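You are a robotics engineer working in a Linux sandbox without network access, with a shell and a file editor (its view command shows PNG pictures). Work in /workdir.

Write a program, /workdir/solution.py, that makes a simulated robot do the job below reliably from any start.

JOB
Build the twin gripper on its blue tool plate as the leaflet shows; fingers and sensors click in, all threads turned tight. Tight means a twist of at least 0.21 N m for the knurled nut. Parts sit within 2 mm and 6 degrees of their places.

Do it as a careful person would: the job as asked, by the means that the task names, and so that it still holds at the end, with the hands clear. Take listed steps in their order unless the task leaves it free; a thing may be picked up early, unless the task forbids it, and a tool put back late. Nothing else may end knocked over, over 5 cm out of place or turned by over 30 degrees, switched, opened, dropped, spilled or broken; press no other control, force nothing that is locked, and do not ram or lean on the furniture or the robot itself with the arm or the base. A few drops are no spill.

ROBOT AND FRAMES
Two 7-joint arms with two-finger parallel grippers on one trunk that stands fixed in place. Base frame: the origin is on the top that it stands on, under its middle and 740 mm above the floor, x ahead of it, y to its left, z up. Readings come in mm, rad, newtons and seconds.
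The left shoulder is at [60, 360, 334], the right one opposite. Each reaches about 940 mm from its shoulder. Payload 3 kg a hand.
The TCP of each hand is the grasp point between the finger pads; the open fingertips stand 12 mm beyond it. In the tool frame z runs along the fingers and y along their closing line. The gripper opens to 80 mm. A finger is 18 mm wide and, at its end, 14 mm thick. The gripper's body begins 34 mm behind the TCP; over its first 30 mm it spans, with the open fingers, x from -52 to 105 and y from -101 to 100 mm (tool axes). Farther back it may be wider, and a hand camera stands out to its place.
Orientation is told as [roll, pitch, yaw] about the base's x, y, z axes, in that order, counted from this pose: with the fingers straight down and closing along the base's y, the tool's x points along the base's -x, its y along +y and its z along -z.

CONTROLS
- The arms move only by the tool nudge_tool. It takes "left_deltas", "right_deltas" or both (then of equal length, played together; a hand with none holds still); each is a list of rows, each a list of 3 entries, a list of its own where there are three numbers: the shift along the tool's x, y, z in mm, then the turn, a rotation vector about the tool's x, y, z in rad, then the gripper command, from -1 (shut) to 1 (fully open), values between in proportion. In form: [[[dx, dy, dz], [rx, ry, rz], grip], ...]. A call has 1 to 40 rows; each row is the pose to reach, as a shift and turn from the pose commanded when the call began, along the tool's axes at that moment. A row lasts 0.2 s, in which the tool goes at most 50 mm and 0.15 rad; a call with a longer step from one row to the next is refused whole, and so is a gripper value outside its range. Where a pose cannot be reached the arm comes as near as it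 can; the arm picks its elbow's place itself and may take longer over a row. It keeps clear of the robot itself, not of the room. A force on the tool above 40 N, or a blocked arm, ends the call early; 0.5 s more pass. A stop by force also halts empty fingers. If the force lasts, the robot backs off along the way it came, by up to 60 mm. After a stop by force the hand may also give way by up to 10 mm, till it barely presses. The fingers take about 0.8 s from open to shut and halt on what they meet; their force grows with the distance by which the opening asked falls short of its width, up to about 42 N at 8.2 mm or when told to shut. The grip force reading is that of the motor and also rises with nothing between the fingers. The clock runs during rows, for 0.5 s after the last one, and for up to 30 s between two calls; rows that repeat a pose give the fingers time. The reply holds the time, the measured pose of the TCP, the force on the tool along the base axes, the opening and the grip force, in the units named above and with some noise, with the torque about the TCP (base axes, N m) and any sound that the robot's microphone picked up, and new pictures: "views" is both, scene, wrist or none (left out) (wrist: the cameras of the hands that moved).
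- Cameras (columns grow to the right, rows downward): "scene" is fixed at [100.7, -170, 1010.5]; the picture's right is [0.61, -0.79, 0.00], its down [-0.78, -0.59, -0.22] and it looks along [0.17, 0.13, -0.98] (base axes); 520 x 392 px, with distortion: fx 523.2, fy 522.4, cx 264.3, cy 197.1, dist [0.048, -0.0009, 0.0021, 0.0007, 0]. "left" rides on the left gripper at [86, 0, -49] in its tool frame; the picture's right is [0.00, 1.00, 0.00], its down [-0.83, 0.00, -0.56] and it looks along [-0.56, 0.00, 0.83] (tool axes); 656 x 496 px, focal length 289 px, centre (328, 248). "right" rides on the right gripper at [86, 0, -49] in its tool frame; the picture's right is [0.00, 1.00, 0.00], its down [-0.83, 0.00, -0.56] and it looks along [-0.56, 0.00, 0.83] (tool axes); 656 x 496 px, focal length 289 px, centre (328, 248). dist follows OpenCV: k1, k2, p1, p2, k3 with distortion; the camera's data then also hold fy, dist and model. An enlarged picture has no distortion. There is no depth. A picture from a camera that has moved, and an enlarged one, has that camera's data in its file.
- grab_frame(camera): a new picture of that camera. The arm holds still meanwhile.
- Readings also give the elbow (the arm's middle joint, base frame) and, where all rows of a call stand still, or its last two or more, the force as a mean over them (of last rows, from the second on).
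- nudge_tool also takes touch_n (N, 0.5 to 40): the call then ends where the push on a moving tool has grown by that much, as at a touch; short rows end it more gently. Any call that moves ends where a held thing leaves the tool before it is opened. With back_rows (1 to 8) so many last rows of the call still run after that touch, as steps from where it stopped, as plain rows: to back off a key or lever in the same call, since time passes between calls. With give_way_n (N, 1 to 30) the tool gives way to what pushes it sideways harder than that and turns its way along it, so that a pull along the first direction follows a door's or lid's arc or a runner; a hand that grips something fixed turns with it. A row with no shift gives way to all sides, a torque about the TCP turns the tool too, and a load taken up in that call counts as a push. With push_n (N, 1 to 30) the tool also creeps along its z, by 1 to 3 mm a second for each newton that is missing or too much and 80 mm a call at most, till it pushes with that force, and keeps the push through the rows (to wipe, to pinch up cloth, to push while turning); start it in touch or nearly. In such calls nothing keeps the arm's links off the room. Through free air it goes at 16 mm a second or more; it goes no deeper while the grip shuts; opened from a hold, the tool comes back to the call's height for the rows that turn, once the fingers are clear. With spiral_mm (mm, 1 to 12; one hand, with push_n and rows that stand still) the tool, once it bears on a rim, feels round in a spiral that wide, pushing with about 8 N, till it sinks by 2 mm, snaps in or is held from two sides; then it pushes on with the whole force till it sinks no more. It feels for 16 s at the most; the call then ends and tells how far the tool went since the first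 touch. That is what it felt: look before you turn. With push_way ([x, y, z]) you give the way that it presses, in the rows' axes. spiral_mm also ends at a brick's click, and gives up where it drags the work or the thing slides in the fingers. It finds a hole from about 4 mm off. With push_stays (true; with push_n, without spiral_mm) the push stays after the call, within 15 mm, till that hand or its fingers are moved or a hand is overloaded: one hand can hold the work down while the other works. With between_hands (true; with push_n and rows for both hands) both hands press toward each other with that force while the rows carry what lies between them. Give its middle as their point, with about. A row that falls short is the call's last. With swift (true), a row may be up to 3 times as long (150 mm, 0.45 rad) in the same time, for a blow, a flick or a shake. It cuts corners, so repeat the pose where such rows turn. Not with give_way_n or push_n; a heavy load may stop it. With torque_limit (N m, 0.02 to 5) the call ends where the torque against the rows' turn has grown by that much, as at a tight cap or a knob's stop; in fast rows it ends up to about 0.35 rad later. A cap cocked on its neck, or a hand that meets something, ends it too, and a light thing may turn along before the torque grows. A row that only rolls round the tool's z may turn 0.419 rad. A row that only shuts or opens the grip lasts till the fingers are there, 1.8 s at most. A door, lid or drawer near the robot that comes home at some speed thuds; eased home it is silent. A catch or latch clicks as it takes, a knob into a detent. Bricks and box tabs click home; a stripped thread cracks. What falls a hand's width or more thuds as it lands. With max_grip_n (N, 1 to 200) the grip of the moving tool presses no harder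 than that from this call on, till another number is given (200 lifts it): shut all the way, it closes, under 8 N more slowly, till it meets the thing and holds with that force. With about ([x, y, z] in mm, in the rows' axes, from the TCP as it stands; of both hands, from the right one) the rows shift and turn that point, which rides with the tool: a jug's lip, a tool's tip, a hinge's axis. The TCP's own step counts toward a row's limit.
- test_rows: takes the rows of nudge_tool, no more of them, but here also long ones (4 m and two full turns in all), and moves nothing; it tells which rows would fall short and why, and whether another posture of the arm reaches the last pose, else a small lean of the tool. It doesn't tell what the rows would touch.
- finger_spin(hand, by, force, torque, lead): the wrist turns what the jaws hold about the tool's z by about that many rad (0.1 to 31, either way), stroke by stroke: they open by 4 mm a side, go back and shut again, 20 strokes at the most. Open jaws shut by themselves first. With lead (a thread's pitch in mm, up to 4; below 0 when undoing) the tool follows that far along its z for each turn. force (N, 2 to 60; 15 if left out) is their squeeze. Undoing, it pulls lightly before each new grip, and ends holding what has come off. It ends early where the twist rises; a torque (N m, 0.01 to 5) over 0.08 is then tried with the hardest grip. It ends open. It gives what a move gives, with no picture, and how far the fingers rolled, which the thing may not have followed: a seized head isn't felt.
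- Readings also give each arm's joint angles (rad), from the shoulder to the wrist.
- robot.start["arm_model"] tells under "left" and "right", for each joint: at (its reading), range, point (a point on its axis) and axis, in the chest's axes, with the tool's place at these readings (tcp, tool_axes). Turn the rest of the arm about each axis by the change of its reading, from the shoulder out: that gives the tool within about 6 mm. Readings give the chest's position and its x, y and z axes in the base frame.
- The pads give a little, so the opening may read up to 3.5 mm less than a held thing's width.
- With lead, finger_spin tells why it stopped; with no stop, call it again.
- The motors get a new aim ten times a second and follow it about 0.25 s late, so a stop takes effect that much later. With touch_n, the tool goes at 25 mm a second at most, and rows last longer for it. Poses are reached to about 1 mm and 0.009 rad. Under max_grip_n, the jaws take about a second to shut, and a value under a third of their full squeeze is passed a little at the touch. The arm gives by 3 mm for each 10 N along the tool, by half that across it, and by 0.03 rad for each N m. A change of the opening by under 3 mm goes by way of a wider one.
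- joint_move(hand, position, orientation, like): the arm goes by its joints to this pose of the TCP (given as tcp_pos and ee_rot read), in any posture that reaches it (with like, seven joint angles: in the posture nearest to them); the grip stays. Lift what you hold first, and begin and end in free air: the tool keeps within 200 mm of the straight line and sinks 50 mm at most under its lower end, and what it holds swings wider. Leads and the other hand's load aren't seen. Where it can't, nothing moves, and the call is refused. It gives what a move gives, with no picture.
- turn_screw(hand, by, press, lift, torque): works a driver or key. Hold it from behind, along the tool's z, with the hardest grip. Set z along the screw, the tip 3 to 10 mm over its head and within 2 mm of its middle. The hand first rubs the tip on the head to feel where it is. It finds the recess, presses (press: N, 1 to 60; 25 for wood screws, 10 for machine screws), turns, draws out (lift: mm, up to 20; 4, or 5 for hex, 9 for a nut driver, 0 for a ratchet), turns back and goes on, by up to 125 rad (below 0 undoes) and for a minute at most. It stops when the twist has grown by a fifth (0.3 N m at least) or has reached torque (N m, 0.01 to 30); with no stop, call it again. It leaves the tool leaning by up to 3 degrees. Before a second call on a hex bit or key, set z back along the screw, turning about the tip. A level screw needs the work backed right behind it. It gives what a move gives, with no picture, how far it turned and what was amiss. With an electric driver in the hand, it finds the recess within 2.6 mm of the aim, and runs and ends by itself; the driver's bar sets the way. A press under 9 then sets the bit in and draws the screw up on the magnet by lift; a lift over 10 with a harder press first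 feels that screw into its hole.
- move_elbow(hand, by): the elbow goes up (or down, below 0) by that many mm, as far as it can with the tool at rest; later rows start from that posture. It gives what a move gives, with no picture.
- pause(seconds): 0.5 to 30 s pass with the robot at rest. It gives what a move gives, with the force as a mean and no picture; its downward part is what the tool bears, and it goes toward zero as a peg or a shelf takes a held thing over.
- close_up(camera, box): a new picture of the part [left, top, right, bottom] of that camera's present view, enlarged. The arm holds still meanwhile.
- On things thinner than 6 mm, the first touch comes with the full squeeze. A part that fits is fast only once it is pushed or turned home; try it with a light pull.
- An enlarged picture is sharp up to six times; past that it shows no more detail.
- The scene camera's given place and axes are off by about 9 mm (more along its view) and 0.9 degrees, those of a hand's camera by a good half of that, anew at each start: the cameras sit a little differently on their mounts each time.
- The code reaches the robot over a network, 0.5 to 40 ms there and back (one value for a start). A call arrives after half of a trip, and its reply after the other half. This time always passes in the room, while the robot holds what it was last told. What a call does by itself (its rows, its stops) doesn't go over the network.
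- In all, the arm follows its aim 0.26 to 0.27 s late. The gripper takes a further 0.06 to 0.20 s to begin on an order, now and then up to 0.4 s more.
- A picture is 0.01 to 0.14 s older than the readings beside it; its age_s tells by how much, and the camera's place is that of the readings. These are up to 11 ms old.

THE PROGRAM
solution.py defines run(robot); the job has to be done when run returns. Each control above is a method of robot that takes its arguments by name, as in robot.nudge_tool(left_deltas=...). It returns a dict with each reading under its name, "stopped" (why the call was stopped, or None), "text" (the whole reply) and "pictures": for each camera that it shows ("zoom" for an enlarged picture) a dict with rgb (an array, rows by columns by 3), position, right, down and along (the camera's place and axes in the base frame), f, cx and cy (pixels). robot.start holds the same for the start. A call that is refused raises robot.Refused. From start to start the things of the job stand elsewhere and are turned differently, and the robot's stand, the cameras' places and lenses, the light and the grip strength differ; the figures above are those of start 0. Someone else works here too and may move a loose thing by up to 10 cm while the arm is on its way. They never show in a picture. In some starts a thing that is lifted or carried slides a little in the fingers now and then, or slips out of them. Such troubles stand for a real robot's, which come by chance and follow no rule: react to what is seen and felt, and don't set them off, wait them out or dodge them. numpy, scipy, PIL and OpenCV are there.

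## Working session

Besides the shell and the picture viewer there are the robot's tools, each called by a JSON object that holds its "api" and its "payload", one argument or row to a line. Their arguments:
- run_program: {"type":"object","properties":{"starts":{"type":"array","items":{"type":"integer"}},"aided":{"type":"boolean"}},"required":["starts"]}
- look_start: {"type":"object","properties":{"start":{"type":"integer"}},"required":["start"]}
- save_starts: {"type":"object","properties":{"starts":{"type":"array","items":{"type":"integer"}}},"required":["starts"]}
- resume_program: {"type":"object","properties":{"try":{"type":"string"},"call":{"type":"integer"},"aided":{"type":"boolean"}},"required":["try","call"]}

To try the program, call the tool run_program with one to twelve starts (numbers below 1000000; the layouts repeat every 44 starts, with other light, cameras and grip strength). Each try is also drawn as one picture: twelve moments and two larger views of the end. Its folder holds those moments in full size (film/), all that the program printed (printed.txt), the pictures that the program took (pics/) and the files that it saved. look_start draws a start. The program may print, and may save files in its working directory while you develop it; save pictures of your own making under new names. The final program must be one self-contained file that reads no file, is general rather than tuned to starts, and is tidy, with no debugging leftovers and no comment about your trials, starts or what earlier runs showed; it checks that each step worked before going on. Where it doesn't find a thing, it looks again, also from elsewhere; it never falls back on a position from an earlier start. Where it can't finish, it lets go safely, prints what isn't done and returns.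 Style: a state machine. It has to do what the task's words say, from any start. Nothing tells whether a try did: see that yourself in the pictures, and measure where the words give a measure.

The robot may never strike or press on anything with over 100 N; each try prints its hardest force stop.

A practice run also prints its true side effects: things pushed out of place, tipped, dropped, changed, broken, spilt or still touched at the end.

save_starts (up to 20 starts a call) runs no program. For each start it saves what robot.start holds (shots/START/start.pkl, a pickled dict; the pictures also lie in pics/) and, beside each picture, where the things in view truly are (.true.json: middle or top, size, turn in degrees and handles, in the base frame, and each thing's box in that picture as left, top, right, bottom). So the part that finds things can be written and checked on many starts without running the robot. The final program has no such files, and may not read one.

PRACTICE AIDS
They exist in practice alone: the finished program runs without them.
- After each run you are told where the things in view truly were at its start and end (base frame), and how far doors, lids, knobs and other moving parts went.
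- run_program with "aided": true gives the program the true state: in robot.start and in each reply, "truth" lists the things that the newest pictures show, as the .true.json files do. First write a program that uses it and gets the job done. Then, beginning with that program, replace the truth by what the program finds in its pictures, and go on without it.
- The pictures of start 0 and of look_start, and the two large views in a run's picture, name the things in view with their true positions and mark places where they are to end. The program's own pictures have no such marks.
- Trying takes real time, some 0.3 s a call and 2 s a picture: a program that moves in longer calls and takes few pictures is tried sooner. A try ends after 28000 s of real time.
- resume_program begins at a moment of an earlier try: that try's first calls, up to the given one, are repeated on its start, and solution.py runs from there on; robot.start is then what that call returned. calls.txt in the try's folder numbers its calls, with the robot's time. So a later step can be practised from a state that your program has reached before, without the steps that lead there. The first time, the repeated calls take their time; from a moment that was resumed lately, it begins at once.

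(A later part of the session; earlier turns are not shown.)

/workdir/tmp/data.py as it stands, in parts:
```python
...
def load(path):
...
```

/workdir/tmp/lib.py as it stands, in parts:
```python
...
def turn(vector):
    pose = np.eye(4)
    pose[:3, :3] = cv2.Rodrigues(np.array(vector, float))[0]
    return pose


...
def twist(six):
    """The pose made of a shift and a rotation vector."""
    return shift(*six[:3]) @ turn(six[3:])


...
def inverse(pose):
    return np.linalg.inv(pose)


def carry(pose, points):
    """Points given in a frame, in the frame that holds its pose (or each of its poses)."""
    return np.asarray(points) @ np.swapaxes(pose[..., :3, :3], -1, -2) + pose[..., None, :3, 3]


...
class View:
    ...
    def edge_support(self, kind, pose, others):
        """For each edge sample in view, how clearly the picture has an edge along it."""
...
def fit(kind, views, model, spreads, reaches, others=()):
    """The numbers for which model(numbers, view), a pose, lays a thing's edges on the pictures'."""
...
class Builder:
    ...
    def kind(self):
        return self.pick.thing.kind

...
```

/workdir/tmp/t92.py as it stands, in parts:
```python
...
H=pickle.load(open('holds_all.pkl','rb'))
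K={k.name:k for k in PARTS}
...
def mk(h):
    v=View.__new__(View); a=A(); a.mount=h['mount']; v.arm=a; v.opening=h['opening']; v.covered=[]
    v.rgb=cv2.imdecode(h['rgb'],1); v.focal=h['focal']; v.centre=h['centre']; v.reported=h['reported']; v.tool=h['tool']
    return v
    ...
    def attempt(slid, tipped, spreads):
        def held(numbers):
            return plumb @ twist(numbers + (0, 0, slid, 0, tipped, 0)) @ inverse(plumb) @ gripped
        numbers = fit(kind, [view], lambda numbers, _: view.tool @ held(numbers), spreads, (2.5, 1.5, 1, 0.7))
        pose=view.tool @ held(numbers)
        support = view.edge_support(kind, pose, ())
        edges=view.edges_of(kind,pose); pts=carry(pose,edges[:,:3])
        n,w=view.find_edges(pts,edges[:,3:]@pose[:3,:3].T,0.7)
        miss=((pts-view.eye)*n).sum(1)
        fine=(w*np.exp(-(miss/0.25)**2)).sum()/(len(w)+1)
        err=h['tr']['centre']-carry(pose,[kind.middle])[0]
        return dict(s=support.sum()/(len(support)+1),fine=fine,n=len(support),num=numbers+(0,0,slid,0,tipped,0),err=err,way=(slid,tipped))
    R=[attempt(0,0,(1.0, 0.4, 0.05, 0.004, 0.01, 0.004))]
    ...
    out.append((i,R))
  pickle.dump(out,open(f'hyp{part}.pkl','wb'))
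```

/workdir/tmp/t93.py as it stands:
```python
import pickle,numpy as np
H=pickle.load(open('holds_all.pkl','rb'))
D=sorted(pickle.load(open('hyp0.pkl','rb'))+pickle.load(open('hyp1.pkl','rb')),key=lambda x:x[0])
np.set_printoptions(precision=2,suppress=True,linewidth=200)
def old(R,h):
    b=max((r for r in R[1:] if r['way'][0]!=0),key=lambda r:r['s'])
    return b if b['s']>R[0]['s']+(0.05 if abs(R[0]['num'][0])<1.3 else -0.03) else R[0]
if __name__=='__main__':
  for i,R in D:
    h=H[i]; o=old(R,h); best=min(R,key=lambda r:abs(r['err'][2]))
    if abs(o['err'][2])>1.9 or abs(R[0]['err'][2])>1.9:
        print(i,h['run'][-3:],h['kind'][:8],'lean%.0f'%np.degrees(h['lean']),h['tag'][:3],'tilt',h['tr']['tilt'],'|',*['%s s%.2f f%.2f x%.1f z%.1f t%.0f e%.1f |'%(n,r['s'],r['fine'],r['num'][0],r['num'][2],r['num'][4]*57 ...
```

View /workdir/tmp/a.png

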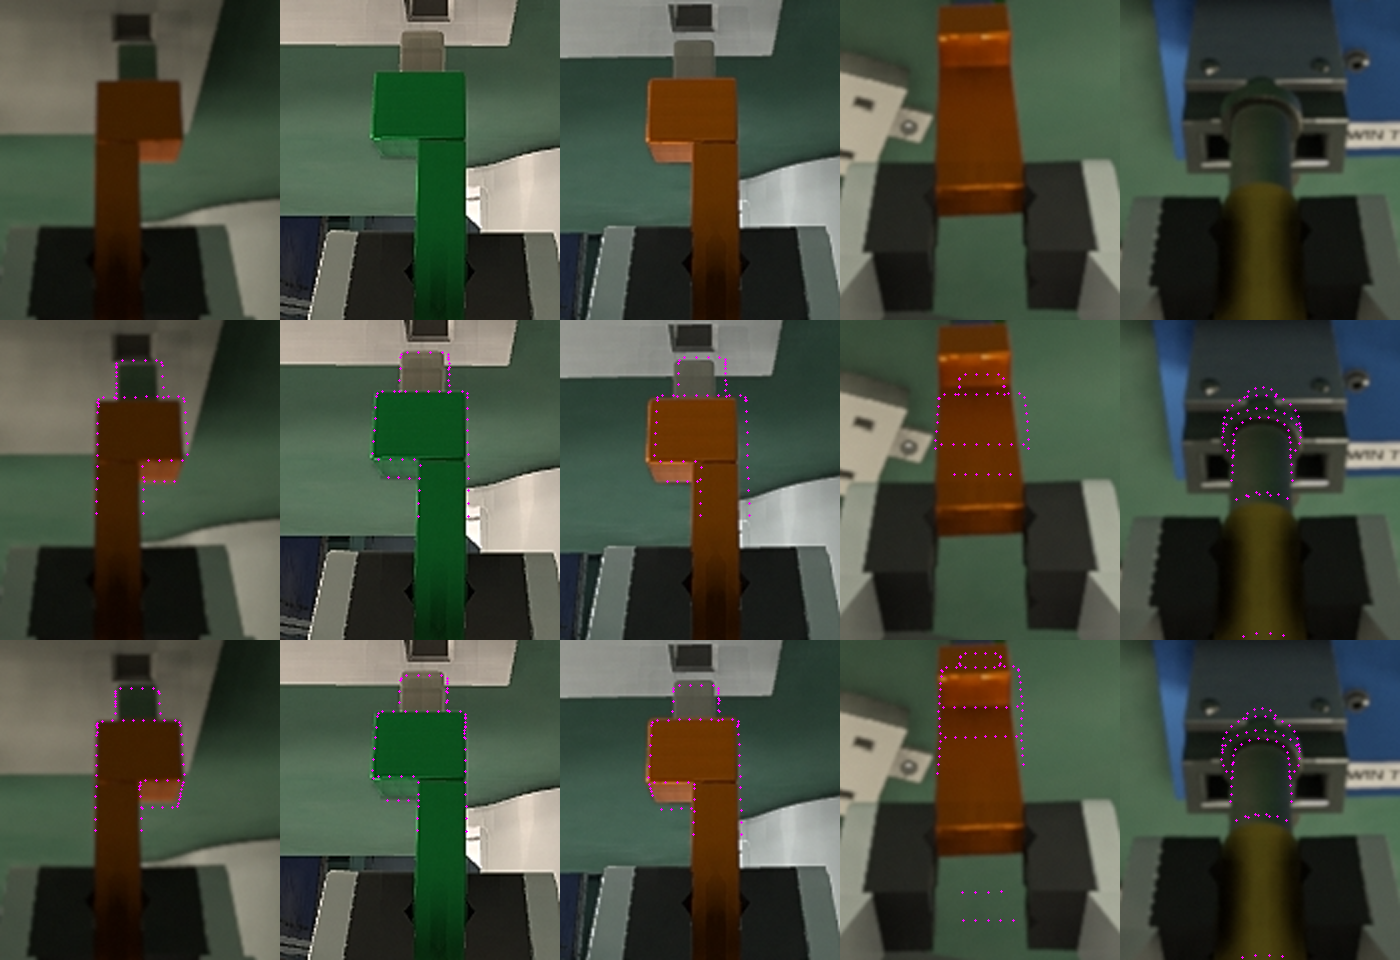

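```bash
cd /workdir/tmp && python - <<'E'
import pickle
L=pickle.load(open('/workdir/runs/035_start389/log.pkl','rb'))
for i in (274,293): print(L[i][2]['text'][:330], L[i][2]['right_joint angles'],L[i][2]['left_joint angles'])
E
sed -i 's/itertools.product((0,1.5,4,7,10,13)+(-1.5,-4)\*(h\[.tries.\]>0),/itertools.product((0,1.5,4,7,10,13,16,19,22,25,-1.5,-4),/; s/err=err,way=(slid,tipped))/err=err,way=(slid,tipped),tilt=np.degrees(np.arccos(pose[2,2]))-h["tr"]["tilt"])/' t92.py; time (python t92.py 0 & python t92.py 1; wait); cat > t99.py <<'E'
from t93 import *
import collections
rows=[]
for i,R in D:
    h=H[i]
    b=max((r for r in R[1:] if 0<r['way'][0]<14 or (h['tries']>0 and r['way'][0]<0)),key=lambda r:r['s'])
    gain=b['s']-R[0]['s']-0.5/(R[0]['n']+1)
    if gain>0.04 or abs(R[0]['num'][0])>1.3 or abs(R[0]['tilt'])>2.5:
        if h['run']=='035_start364' and i>346: continue
        rows.append((abs(b['num'][2])>1.0,gain,'%d %s w%d l%.0f try%d g%.2f | 0: s%.2f x%.1f dt%.1f e%.1f,%.1f| b: z%.1f t%.1f dt%.1f e%.1f,%.1f'%(i,h['kind'][:4],h['w'],h['lean']*57.3,h['tries'],gain,R[0]['s'],R[0]['num'][0],R[0]['tilt'],np.hypot(*R[0]['err'][:2]),R[0]['err'][2],b['num'][2],b['num'][4]*57.3,b['tilt'],np.hypot(*b['err'][:2]),b['err'][2])))
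for r in sorted(rows): print(r[2])
E
python t99.py
```

```text
t: 587.8
left_tcp_pos: [147.1, -228.3, 106.2]
left_ee_rot: [0.0, 0.0, -2.355]
left_force: [-0.4, 0.3, 0.2]
left_moment: [0.03, 0.01, 0.01]
left_grip_width: 26.7
left_grasp_force: 0.1
left_joint angles: [1.382, 0.469, 0.042, 2.053, -0.031, 0.618, -0.909]
left_elbow: [96.7, 147.9, 577.3]
left hand out of reach, approached as far a [0.698, 0.188, -1.494, 2.255, 0.162, 0.841, -0.777] [1.382, 0.469, 0.042, 2.053, -0.031, 0.618, -0.909]
t: 621.8
left_tcp_pos: [146.4, -228.9, 106.6]
left_ee_rot: [-0.002, 0.0, -2.356]
left_force: [-0.2, 0.2, -0.4]
left_moment: [0.0, 0.0, -0.03]
left_grip_width: 26.7
left_grasp_force: 0.1
left_joint angles: [0.883, 0.552, 0.548, 2.033, -0.449, 0.677, -0.634]
left_elbow: [171.7, 160.9, 568.4]
left hand out of reach, approached as f [0.684, 0.19, -1.482, 2.25, 0.166, 0.846, -0.78] [0.883, 0.552, 0.548, 2.033, -0.449, 0.677, -0.634]
466 grip w28 l0 try0 g-0.14 | 0: s0.84 x-1.8 dt0.9 e2.3,0.2| b: z0.3 t-2.4 dt2.1 e1.4,0.5
202 grip w46 l0 try0 g-0.13 | 0: s0.79 x-1.4 dt-0.8 e2.1,0.5| b: z0.1 t-1.9 dt1.4 e1.4,-0.6
467 grip w28 l0 try0 g-0.13 | 0: s0.85 x-1.7 dt-0.8 e1.5,1.1| b: z0.2 t-2.3 dt2.1 e0.9,1.3
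563 vee  w16 l0 try0 g-0.05 | 0: s0.76 x-2.4 dt0.2 e1.6,-0.3| b: z0.8 t-5.7 dt5.8 e0.6,0.1
574 flat w16 l0 try0 g-0.05 | 0: s0.79 x-1.5 dt0.1 e2.0,0.5| b: z0.1 t-4.7 dt4.9 e1.9,0.9
422 flat w8 l38 try0 g-0.02 | 0: s0.85 x-1.8 dt0.4 e1.4,0.7| b: z-0.6 t-0.9 dt0.9 e0.3,0.1
323 cent w12 l0 try0 g-0.02 | 0: s0.84 x-0.7 dt-178.8 e1.4,-0.1| b: z-0.6 t0.3 dt-178.7 e0.7,-0.7
324 cent w12 l0 try0 g-0.01 | 0: s0.79 x-0.5 dt-178.9 e1.4,0.5| b: z-0.5 t0.8 dt-178.4 e0.7,0.0
423 flat w8 l38 try0 g-0.01 | 0: s0.86 x-1.5 dt-0.4 e0.9,0.2| b: z-0.5 t-0.7 dt-0.8 e0.3,-0.3
251 cent w12 l90 try0 g-0.01 | 0: s0.91 x-1.4 dt-2.6 e1.6,0.1| b: z-0.8 t4.4 dt1.6 e0.6,-1.2
49 vee  w16 l0 try0 g-0.00 | 0: s0.77 x-1.4 dt0.2 e0.6,0.3| b: z-0.5 t-2.6 dt2.7 e0.3,-0.1
285 vee  w16 l0 try0 g-0.00 | 0: s0.75 x0.6 dt-2.8 e0.6,-1.0| b: z0.4 t1.0 dt-2.3 e0.8,-0.7
50 vee  w16 l0 try0 g-0.00 | 0: s0.79 x-1.4 dt0.5 e1.4,0.0| b: z-0.5 t-2.4 dt-1.8 e1.1,-0.4
561 vee  w16 l0 try0 g0.00 | 0: s0.82 x-1.3 dt-0.8 e2.0,-0.1| b: z-0.4 t-2.9 dt2.1 e1.8,-0.3
191 vee  w16 l0 try0 g0.00 | 0: s0.78 x-1.4 dt0.2 e1.9,0.2| b: z-0.7 t-2.2 dt2.1 e1.3,-0.4
550 grip w46 l0 try0 g0.00 | 0: s0.84 x-1.3 dt1.5 e2.4,1.1| b: z-0.7 t-0.4 dt0.2 e2.2,-0.3
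549 grip w46 l0 try0 g0.00 | 0: s0.86 x-1.3 dt-0.3 e1.8,1.3| b: z-0.8 t-0.3 dt-0.5 e1.8,-0.0
192 vee  w16 l0 try0 g0.01 | 0: s0.77 x-1.4 dt-0.1 e2.0,0.4| b: z-0.7 t-2.2 dt-1.6 e1.3,-0.3
416 flat w16 l0 try0 g0.01 | 0: s0.80 x-1.3 dt0.2 e1.2,0.7| b: z-0.7 t-0.8 dt0.9 e0.3,0.1
163 vee  w16 l0 try0 g0.02 | 0: s0.76 x-1.6 dt0.2 e1.7,-0.3| b: z-0.2 t-1.5 dt1.5 e0.7,-0.4
344 flat w8 l30 try0 g0.03 | 0: s0.81 x-1.4 dt-0.3 e1.1,0.5| b: z0.6 t-5.3 dt-5.3 e1.8,0.8
164 vee  w16 l0 try0 g0.04 | 0: s0.78 x-1.5 dt0.4 e1.7,0.1| b: z-0.3 t-2.9 dt0.6 e1.2,0.1
245 flat w16 l0 try0 g0.04 | 0: s0.76 x-0.9 dt0.3 e1.0,0.4| b: z-0.5 t-1.6 dt1.6 e0.4,-0.0
450 vee  w8 l30 try0 g0.04 | 0: s0.77 x-0.1 dt0.2 e0.4,0.1| b: z0.5 t-4.1 dt4.2 e1.3,0.3
610 flat w16 l0 try0 g0.04 | 0: s0.77 x-1.0 dt0.3 e1.5,0.7| b: z-0.6 t-1.8 dt2.2 e1.0,0.3
190 vee  w16 l0 try0 g0.04 | 0: s0.78 x-1.1 dt-1.0 e1.1,-0.3| b: z-0.5 t-1.0 dt-1.6 e0.4,-0.9
451 vee  w8 l30 try0 g0.04 | 0: s0.77 x-0.2 dt-0.2 e0.8,0.1| b: z0.7 t-4.0 dt-3.9 e2.1,0.7
456 vee  w8 l30 try0 g0.04 | 0: s0.79 x-1.1 dt-0.2 e1.8,0.8| b: z-0.1 t-3.8 dt-3.9 e2.1,0.5
452 vee  w8 l30 try1 g0.05 | 0: s0.75 x-0.3 dt-0.1 e0.7,0.4| b: z0.4 t-3.6 dt-3.4 e1.7,0.6
484 flat w16 l0 try0 g0.05 | 0: s0.77 x-0.0 dt0.4 e0.1,-0.6| b: z0.4 t-1.0 dt1.1 e0.2,-0.1
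453 vee  w8 l30 try2 g0.05 | 0: s0.76 x-0.6 dt-0.0 e1.2,0.5| b: z0.2 t-3.5 dt-2.6 e1.9,0.6
309 vee  w16 l0 try0 g0.05 | 0: s0.77 x-0.6 dt-0.9 e0.7,-0.4| b: z-0.1 t-2.1 dt-2.7 e0.7,-0.3
189 vee  w16 l0 try0 g0.05 | 0: s0.77 x-1.1 dt0.5 e1.7,-0.4| b: z-0.4 t-1.2 dt1.3 e1.2,-0.8
454 vee  w8 l30 try3 g0.05 | 0: s0.77 x-0.8 dt-0.8 e1.1,0.1| b: z0.2 t-3.6 dt-3.7 e1.5,0.2
341 vee  w16 l0 try0 g0.05 | 0: s0.75 x-0.9 dt0.4 e0.6,-0.0| b: z-0.2 t-4.0 dt4.0 e0.7,0.1
566 flat w16 l0 try0 g0.05 | 0: s0.80 x-0.8 dt0.3 e0.4,-0.4| b: z-0.3 t-1.8 dt1.8 e0.7,-0.6
243 flat w16 l30 try0 g0.05 | 0: s0.84 x-0.7 dt-0.4 e0.3,-0.8| b: z0.0 t-4.3 dt-3.4 e0.6,-0.8
485 flat w16 l0 try0 g0.05 | 0: s0.77 x-0.2 dt-0.2 e0.4,-0.1| b: z0.4 t-1.1 dt-0.9 e0.6,0.4
44 flat w16 l0 try0 g0.05 | 0: s0.75 x-1.3 dt-1.0 e1.6,-0.1| b: z-0.1 t5.5 dt4.7 e2.3,0.2
161 vee  w16 l0 try0 g0.05 | 0: s0.77 x-0.7 dt0.3 e1.2,-0.2| b: z0.1 t-1.2 dt1.1 e1.0,0.0
455 vee  w8 l30 try4 g0.05 | 0: s0.75 x-0.9 dt-0.1 e1.3,0.9| b: z0.1 t-3.9 dt-2.1 e1.8,0.8
132 vee  w16 l0 try0 g0.06 | 0: s0.74 x-0.3 dt0.3 e0.4,-0.0| b: z0.5 t-2.4 dt2.4 e0.7,0.6
308 vee  w16 l0 try0 g0.06 | 0: s0.83 x-0.6 dt0.5 e0.5,-0.0| b: z-0.1 t-2.2 dt2.5 e0.5,0.0
481 vee  w16 l0 try0 g0.06 | 0: s0.79 x-0.5 dt-0.3 e0.6,0.0| b: z-0.0 t-1.7 dt-1.7 e0.7,0.1
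103 flat w16 l0 try0 g0.06 | 0: s0.72 x-0.7 dt-0.5 e0.3,0.2| b: z0.3 t-2.7 dt1.3 e0.6,0.3
242 flat w16 l30 try0 g0.06 | 0: s0.81 x-0.3 dt0.1 e0.7,-0.5| b: z-0.0 t-4.1 dt4.1 e0.4,-0.5
476 flat w16 l0 try0 g0.06 | 0: s0.81 x-0.5 dt-0.3 e0.4,0.3| b: z0.1 t-2.4 dt1.7 e0.4,0.6
480 vee  w16 l0 try0 g0.06 | 0: s0.80 x-0.3 dt0.1 e1.0,0.2| b: z0.1 t-2.4 dt2.2 e1.0,0.3
540 flat w16 l0 try0 g0.06 | 0: s0.75 x-0.5 dt-0.8 e0.6,0.6| b: z0.1 t-2.6 dt1.5 e0.6,0.8
187 flat w16 l0 try0 g0.07 | 0: s0.74 x-0.9 dt0.6 e1.0,-0.6| b: z-0.3 t-2.8 dt3.0 e0.6,-1.1
343 flat w8 l30 try0 g0.07 | 0: s0.74 x-1.0 dt-0.5 e0.8,0.3| b: z0.7 t-5.9 dt5.1 e2.1,0.5
477 flat w16 l0 try0 g0.07 | 0: s0.76 x-0.4 dt0.0 e0.9,0.2| b: z0.2 t-2.2 dt-1.8 e1.1,0.5
188 flat w16 l0 try0 g0.07 | 0: s0.69 x-0.9 dt-0.3 e1.1,-0.4| b: z-0.2 t-1.8 dt-1.8 e0.7,-0.7
108 vee  w16 l0 try0 g0.07 | 0: s0.77 x-0.2 dt-0.7 e0.4,0.1| b: z0.3 t-1.8 dt0.9 e0.5,0.5
133 vee  w16 l0 try0 g0.09 | 0: s0.69 x-0.3 dt0.3 e0.2,-0.2| b: z0.4 t-3.0 dt-1.3 e0.6,0.3
572 flat w8 l30 try3 g0.10 | 0: s0.63 x-0.7 dt0.3 e1.7,0.3| b: z-0.2 t-4.7 dt-3.7 e1.8,-0.1
338 vee  w16 l0 try0 g0.10 | 0: s0.58 x0.5 dt-0.5 e1.1,0.2| b: z0.4 t-2.9 dt1.6 e1.4,0.3
569 flat w8 l30 try0 g0.12 | 0: s0.65 x-0.6 dt0.0 e1.2,-0.4| b: z0.1 t-4.8 dt-3.2 e1.0,-0.5
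573 flat w8 l30 try4 g0.13 | 0: s0.63 x-0.6 dt0.3 e1.3,0.1| b: z-0.3 t-4.5 dt-3.8 e1.6,-0.4
568 flat w8 l30 try0 g0.14 | 0: s0.62 x-0.7 dt-0.5 e1.5,-0.6| b: z0.1 t-4.2 dt3.2 e1.3,-0.9
570 flat w8 l30 try1 g0.14 | 0: s0.61 x-0.5 dt0.6 e1.6,-0.4| b: z0.0 t-4.6 dt-3.8 e1.2,-0.6
571 flat w8 l30 try2 g0.15 | 0: s0.64 x-0.5 dt0.6 e1.4,0.2| b: z-0.1 t-4.5 dt-3.7 e1.5,-0.0
334 slee w14 l0 try0 g-0.26 | 0: s0.58 x-1.5 dt0.1 e2.1,3.5| b: z2.4 t-1.0 dt0.9 e0.9,5.8
160 vee  w16 l8 try0 g-0.25 | 0: s0.75 x-2.3 dt-0.6 e1.8,0.5| b: z1.6 t-4.2 dt3.2 e0.5,1.7
159 vee  w16 l8 try0 g-0.17 | 0: s0.69 x-2.1 dt0.3 e1.7,-0.1| b: z1.6 t-6.6 dt6.6 e1.1,0.7
564 vee  w16 l0 try0 g-0.17 | 0: s0.78 x-2.5 dt0.2 e1.8,0.1| b: z2.0 t2.0 dt1.9 e1.9,2.3
575 flat w16 l0 try0 g-0.16 | 0: s0.76 x-1.5 dt-0.8 e1.5,0.6| b: z2.0 t-6.2 dt5.5 e1.4,3.0
322 cent w12 l68 try0 g-0.04 | 0: s0.87 x-0.7 dt-149.5 e1.3,-0.3| b: z1.2 t-1.0 dt-148.5 e1.2,1.1
0 cent w12 l0 try0 g-0.02 | 0: s0.79 x1.8 dt0.2 e1.8,-1.6| b: z1.8 t0.1 dt0.1 e1.2,0.2
330 knur w28 l0 try0 g-0.02 | 0: s0.70 x-1.4 dt-0.6 e0.9,-0.4| b: z-1.2 t0.3 dt-0.3 e0.6,-1.5
224 cent w12 l0 try0 g-0.02 | 0: s0.84 x-1.4 dt0.2 e1.4,0.2| b: z-1.1 t-0.3 dt0.5 e0.8,-0.8
1 cent w12 l0 try0 g-0.00 | 0: s0.85 x2.1 dt0.3 e2.1,-1.8| b: z1.9 t0.4 dt0.5 e0.9,0.1
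35 knur w28 l0 try0 g0.01 | 0: s0.75 x-1.4 dt0.5 e1.5,0.6| b: z-1.0 t-0.4 dt0.6 e0.8,-0.4
36 knur w28 l0 try0 g0.01 | 0: s0.62 x-1.4 dt-0.8 e1.9,0.7| b: z-1.0 t-0.4 dt-0.8 e0.9,-0.3
284 vee  w16 l0 try0 g0.03 | 0: s0.73 x0.7 dt-2.8 e0.8,-0.5| b: z2.3 t-1.8 dt-1.2 e1.8,1.9
252 cent w12 l68 try0 g0.05 | 0: s0.79 x0.2 dt3.3 e0.5,0.3| b: z2.1 t3.9 dt-0.6 e0.1,1.9
607 flat w53 l90 try0 g0.07 | 0: s0.80 x1.6 dt-1.7 e2.9,-2.1| b: z1.4 t3.6 dt-1.6 e1.7,-0.7
514 flat w16 l30 try0 g0.09 | 0: s0.66 x0.5 dt-0.7 e0.6,-4.0| b: z4.0 t-1.8 dt0.8 e0.2,0.2
515 flat w16 l30 try0 g0.13 | 0: s0.65 x0.6 dt0.4 e0.8,-4.0| b: z3.5 t-1.4 dt-0.8 e0.6,-0.4
25 flat w16 l30 try1 g0.14 | 0: s0.66 x0.7 dt-0.9 e0.3,-2.0| b: z1.7 t-2.1 dt1.0 e1.5,-0.4
565 vee  w16 l0 try1 g0.27 | 0: s0.49 x0.3 dt0.1 e1.7,0.6| b: z-1.5 t-1.6 dt1.7 e1.1,-1.1
346 flat w16 l0 try0 g0.28 | 0: s0.16 x-0.3 dt-3.9 e2.7,-26.3| b: z13.9 t-0.9 dt-3.1 e2.8,-12.4
420 vee  w16 l15 try0 g0.55 | 0: s0.28 x0.6 dt-0.9 e3.3,-9.3| b: z8.5 t-5.4 dt4.5 e1.7,-0.5
421 vee  w16 l15 try0 g0.55 | 0: s0.24 x0.7 dt-0.7 e2.0,-9.0| b: z9.0 t-5.1 dt-5.8 e0.6,0.3
real	1m7.849s
user	2m9.186s
sys	0m3.012s
```

```bash
cd /workdir; cd tmp && cat > t100.py <<'E'
from t92 import *
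part=int(sys.argv[1]); out=[]
for i,h in enumerate(H):
    if i%2!=part or h['tr'] is None: continue
    view=mk(h); kind=K[h['kind']]; gripped=h['gripped']
    plumb = turn(np.arctan2(-view.tool[2, 0], -view.tool[2, 2]) * Y)
    def attempt(slid, tipped, spreads):
        def held(numbers):
            return plumb @ twist(numbers + (0, 0, slid, 0, tipped, 0)) @ inverse(plumb) @ gripped
        numbers = fit(kind, [view], lambda numbers, _: view.tool @ held(numbers), spreads, (2.5, 1.5, 1, 0.7))
        pose=view.tool @ held(numbers)
        support = view.edge_support(kind, pose, ())
        err=h['tr']['centre']-carry(pose,[kind.middle])[0]
        return dict(s=support.sum()/(len(support)+1),n=len(support),num=numbers+(0,0,slid,0,tipped,0),err=err,way=(slid,tipped),tilt=np.degrees(np.arccos(pose[2,2]))-h["tr"]["tilt"])
    R=[attempt(0,0,(1.0, 0.4, 0.05, 0.004, 0.01, 0.004))]
    for way in itertools.product(np.arange(-4.5,26,3),(0,) if kind.rounded and h['lean']<0.01 else (-0.07,0,0.07)):
        R.append(attempt(*way,(0.4, 0.4, 2.5, 0.004, 0.01 if way[1]==0 else 0.02, 0.004)))
    out.append((i,R))
pickle.dump(out,open(f'hyp{part}.pkl','wb'))
E
(python t100.py 0 & python t100.py 1; wait); cat > t101.py <<'E'
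from t93 import *
def rule(R,h,m=0.04,tp=0.1,far=0.62,lo=-5,neg=-0.04):
    sc=lambda r:r['s']-tp*(r['way'][1]!=0)
    b=max((r for r in R[1:] if (lo<r['way'][0]<14 or R[0]['s']<far)),key=sc)
    return b if sc(b)>R[0]['s']+0.5/(R[0]['n']+1)+(m if abs(R[0]['num'][0])<1.3 else neg) else R[0]
for kw in [{},dict(lo=0),dict(tp=0.15),dict(tp=1),dict(far=1),dict(m=0.03),dict(m=0.06),dict(neg=0.0),dict(neg=0.04)]:
    C=[rule(R,H[i],**kw) for i,R in D]; e=np.array([c['err'] for c in C]); ez=e[:,2]; t=np.array([c['tilt'] for c in C]); t[abs(t)>90]=0
    print(kw,'slid',sum(c is not R[0] for c,(i,R) in zip(C,D)),'rms',ez.std().round(2),np.hypot(*e[:,:2].T).mean().round(3),'tilt>2.5:',[D[j][0] for j in np.where(abs(t)>2.5)[0]],[(D[j][0],round(float(ez[j]),1)) for j in np.where(abs(ez)>2.2)[0]])
E
python t101.py
```

```text
{} slid 65 rms 1.27 0.977 tilt>2.5: [251, 252, 284, 285, 346, 352, 353, 356, 358, 360, 361, 362, 364, 365, 367, 369, 370, 421, 568, 570, 571] [(51, -3.2), (52, -2.4), (168, 25.2), (349, -4.3), (350, 2.5), (353, -3.9), (360, -3.1), (361, -5.7), (369, -5.8), (370, 5.1), (599, 6.6), (601, -2.3)]
{'lo': 0} slid 59 rms 1.27 0.982 tilt>2.5: [251, 252, 284, 285, 346, 352, 353, 356, 358, 360, 361, 362, 364, 365, 367, 369, 370, 421, 568, 570] [(51, -3.2), (52, -2.4), (168, 25.2), (349, -4.3), (350, 2.5), (353, -3.9), (360, -3.1), (361, -5.7), (369, -5.8), (370, 5.1), (599, 6.6), (601, -2.3)]
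{'tp': 0.15} slid 62 rms 1.3 0.978 tilt>2.5: [251, 252, 284, 285, 346, 352, 353, 355, 356, 358, 359, 360, 361, 362, 364, 365, 366, 367, 368, 369, 370] [(51, -3.2), (52, -2.4), (168, 25.2), (349, -4.3), (350, 2.5), (353, -3.9), (355, -3.9), (359, -3.6), (360, -3.1), (361, -5.7), (368, -5.3), (369, -5.8), (370, 5.1), (599, 6.6), (601, -2.3)]
{'tp': 1} slid 62 rms 1.3 0.978 tilt>2.5: [251, 252, 284, 285, 346, 352, 353, 355, 356, 358, 359, 360, 361, 362, 364, 365, 366, 367, 368, 369, 370] [(51, -3.2), (52, -2.4), (168, 25.2), (349, -4.3), (350, 2.5), (353, -3.9), (355, -3.9), (359, -3.6), (360, -3.1), (361, -5.7), (368, -5.3), (369, -5.8), (370, 5.1), (599, 6.6), (601, -2.3)]
{'far': 1} slid 65 rms 1.27 0.977 tilt>2.5: [251, 252, 284, 285, 346, 352, 353, 356, 358, 360, 361, 362, 364, 365, 367, 369, 370, 421, 568, 570, 571] [(51, -3.2), (52, -2.4), (168, 25.2), (349, -4.3), (350, 2.5), (353, -3.9), (360, -3.1), (361, -5.7), (369, -5.8), (370, 5.1), (599, 6.6), (601, -2.3)]
{'m': 0.03} slid 71 rms 1.26 0.981 tilt>2.5: [251, 252, 284, 285, 346, 352, 353, 356, 358, 360, 361, 362, 364, 365, 367, 369, 370, 421, 568, 570, 571] [(51, -3.2), (52, -2.4), (168, 25.2), (349, -4.3), (350, 2.5), (353, -3.9), (360, -3.1), (361, -5.7), (369, -5.8), (370, 5.1), (599, 6.6), (601, -2.3)]
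{'m': 0.06} slid 56 rms 0.71 0.977 tilt>2.5: [251, 252, 284, 285, 346, 352, 353, 356, 358, 360, 361, 362, 364, 365, 367, 369, 370, 421] [(51, -3.2), (52, -2.4), (349, -4.3), (350, 2.5), (353, -3.9), (360, -3.1), (361, -5.7), (369, -5.8), (370, 5.1), (601, -2.3)]
{'neg': 0.0} slid 51 rms 1.26 0.993 tilt>2.5: [251, 252, 284, 285, 346, 352, 353, 356, 358, 360, 361, 362, 364, 365, 367, 369, 370, 421, 568, 570, 571] [(51, -3.2), (52, -2.4), (168, 25.2), (349, -4.3), (350, 2.5), (353, -3.9), (360, -3.1), (361, -5.7), (369, -5.8), (370, 5.1), (599, 6.6), (601, -2.3)]
{'neg': 0.04} slid 43 rms 1.27 1.001 tilt>2.5: [251, 252, 284, 285, 346, 352, 353, 356, 358, 360, 361, 362, 364, 365, 367, 369, 370, 421, 568, 570, 571] [(51, -3.2), (52, -2.4), (168, 25.2), (349, -4.3), (350, 2.5), (353, -3.9), (360, -3.1), (361, -5.7), (369, -5.8), (370, 5.1), (599, 6.6), (601, -2.3)]
```

```bash
cd /workdir/tmp && cat > t101.py <<'E'
from t93 import *
def rule(R,h,m=0.05,tp=0.12,pen=0.004,neg=-0.04):
    sc=lambda r:r['s']-tp*(r['way'][1]!=0)-pen*abs(r['way'][0])
    b=max(R[1:],key=sc)
    return b if sc(b)>R[0]['s']+0.5/(R[0]['n']+1)+(m if abs(R[0]['num'][0])<1.3 else neg) else R[0]
for kw in [{},dict(pen=0.002),dict(pen=0.006)]:
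    C=[rule(R,H[i],**kw) for i,R in D]; e=np.array([c['err'] for c in C]); ez=e[:,2]; t=np.array([c['tilt'] for c in C]); t[abs(t)>90]=0
    print(kw,'slid',sum(c is not R[0] for c,(i,R) in zip(C,D)),'rms',ez.std().round(2),np.hypot(*e[:,:2].T).mean().round(3),'tilt>2.5:',[D[j][0] for j in np.where(abs(t)>2.5)[0]],[(D[j][0],round(float(ez[j]),1)) for j in np.where(abs(ez)>2.2)[0]])
DD=dict(D)
for i in (168,599,346,347,348,351,356,421):
    R=DD[i]; h=H[i]; print(i,h['kind'],h['w'],round(h['lean']*57),'n',R[0]['n'],'s0 %.2f'%R[0]['s'],[('%.2f'%r['s'],r['n'],r['num'][[2,4]].round(2).tolist(),round(float(r['err'][2]),1)) for r in sorted(R[1:],key=lambda r:-r['s'])[:3]])
E
python t101.py
```

```text
{} slid 57 rms 0.77 0.977 tilt>2.5: [251, 252, 284, 285, 346, 352, 353, 355, 356, 358, 359, 360, 361, 362, 364, 365, 366, 367, 368, 369, 370] [(51, -3.2), (52, -2.4), (349, -4.3), (350, 2.5), (353, -3.9), (355, -3.9), (359, -3.6), (360, -3.2), (361, -5.7), (366, -4.4), (368, -5.4), (369, -5.9), (370, -4.1), (601, -2.3)]
{'pen': 0.002} slid 58 rms 0.74 0.979 tilt>2.5: [251, 252, 284, 285, 346, 352, 353, 356, 358, 359, 360, 361, 362, 364, 365, 366, 367, 368, 369, 370] [(51, -3.2), (52, -2.4), (349, -4.3), (350, 2.5), (353, -3.9), (359, -3.6), (360, -3.2), (361, -5.7), (368, -5.4), (369, -5.9), (370, -4.1), (601, -2.3)]
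{'pen': 0.006} slid 57 rms 0.77 0.977 tilt>2.5: [251, 252, 284, 285, 346, 352, 353, 355, 356, 358, 359, 360, 361, 362, 364, 365, 366, 367, 368, 369, 370] [(51, -3.2), (52, -2.4), (349, -4.3), (350, 2.5), (353, -3.9), (355, -3.9), (359, -3.6), (360, -3.2), (361, -5.7), (366, -4.4), (368, -5.4), (369, -5.9), (370, -4.1), (601, -2.3)]
168 flat finger 16 0 n 60 s0 0.48 [('0.55', 68, [24.79, 0.06], 25.5), ('0.54', 66, [23.72, 0.07], 24.5), ('0.53', 68, [24.66, 0.0], 25.2)]
599 vee finger 16 45 n 31 s0 0.76 [('0.82', 35, [6.59, -0.01], 6.6), ('0.81', 30, [0.31, -0.05], 0.6), ('0.79', 33, [4.21, -0.0], 4.2)]
346 flat finger 16 0 n 82 s0 0.16 [('0.69', 86, [23.54, -0.08], -2.5), ('0.67', 86, [24.8, -0.08], -1.3), ('0.66', 88, [24.88, -0.0], -1.4)]
347 flat finger 16 0 n 82 s0 0.21 [('0.71', 87, [24.44, -0.0], -1.2), ('0.71', 87, [24.53, -0.0], -1.1), ('0.69', 85, [24.04, -0.07], -1.3)]
348 flat finger 16 0 n 82 s0 0.19 [('0.81', 84, [25.01, -0.07], 1.4), ('0.81', 84, [24.92, -0.07], 1.3), ('0.77', 86, [24.41, -0.01], 0.6)]
351 flat finger 16 0 n 82 s0 0.18 [('0.71', 83, [21.76, -0.06], -0.3), ('0.69', 84, [21.02, -0.0], -1.2), ('0.69', 81, [20.36, -0.06], -1.7)]
356 flat finger 16 0 n 81 s0 0.19 [('0.81', 82, [25.06, -0.08], 2.2), ('0.81', 82, [24.97, -0.08], 2.1), ('0.74', 84, [23.88, -0.0], 0.7)]
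421 vee finger 16 15 n 76 s0 0.24 [('0.80', 78, [9.06, -0.08], 0.3), ('0.80', 76, [8.76, -0.07], -0.0), ('0.70', 81, [9.15, -0.0], 0.1)]
```

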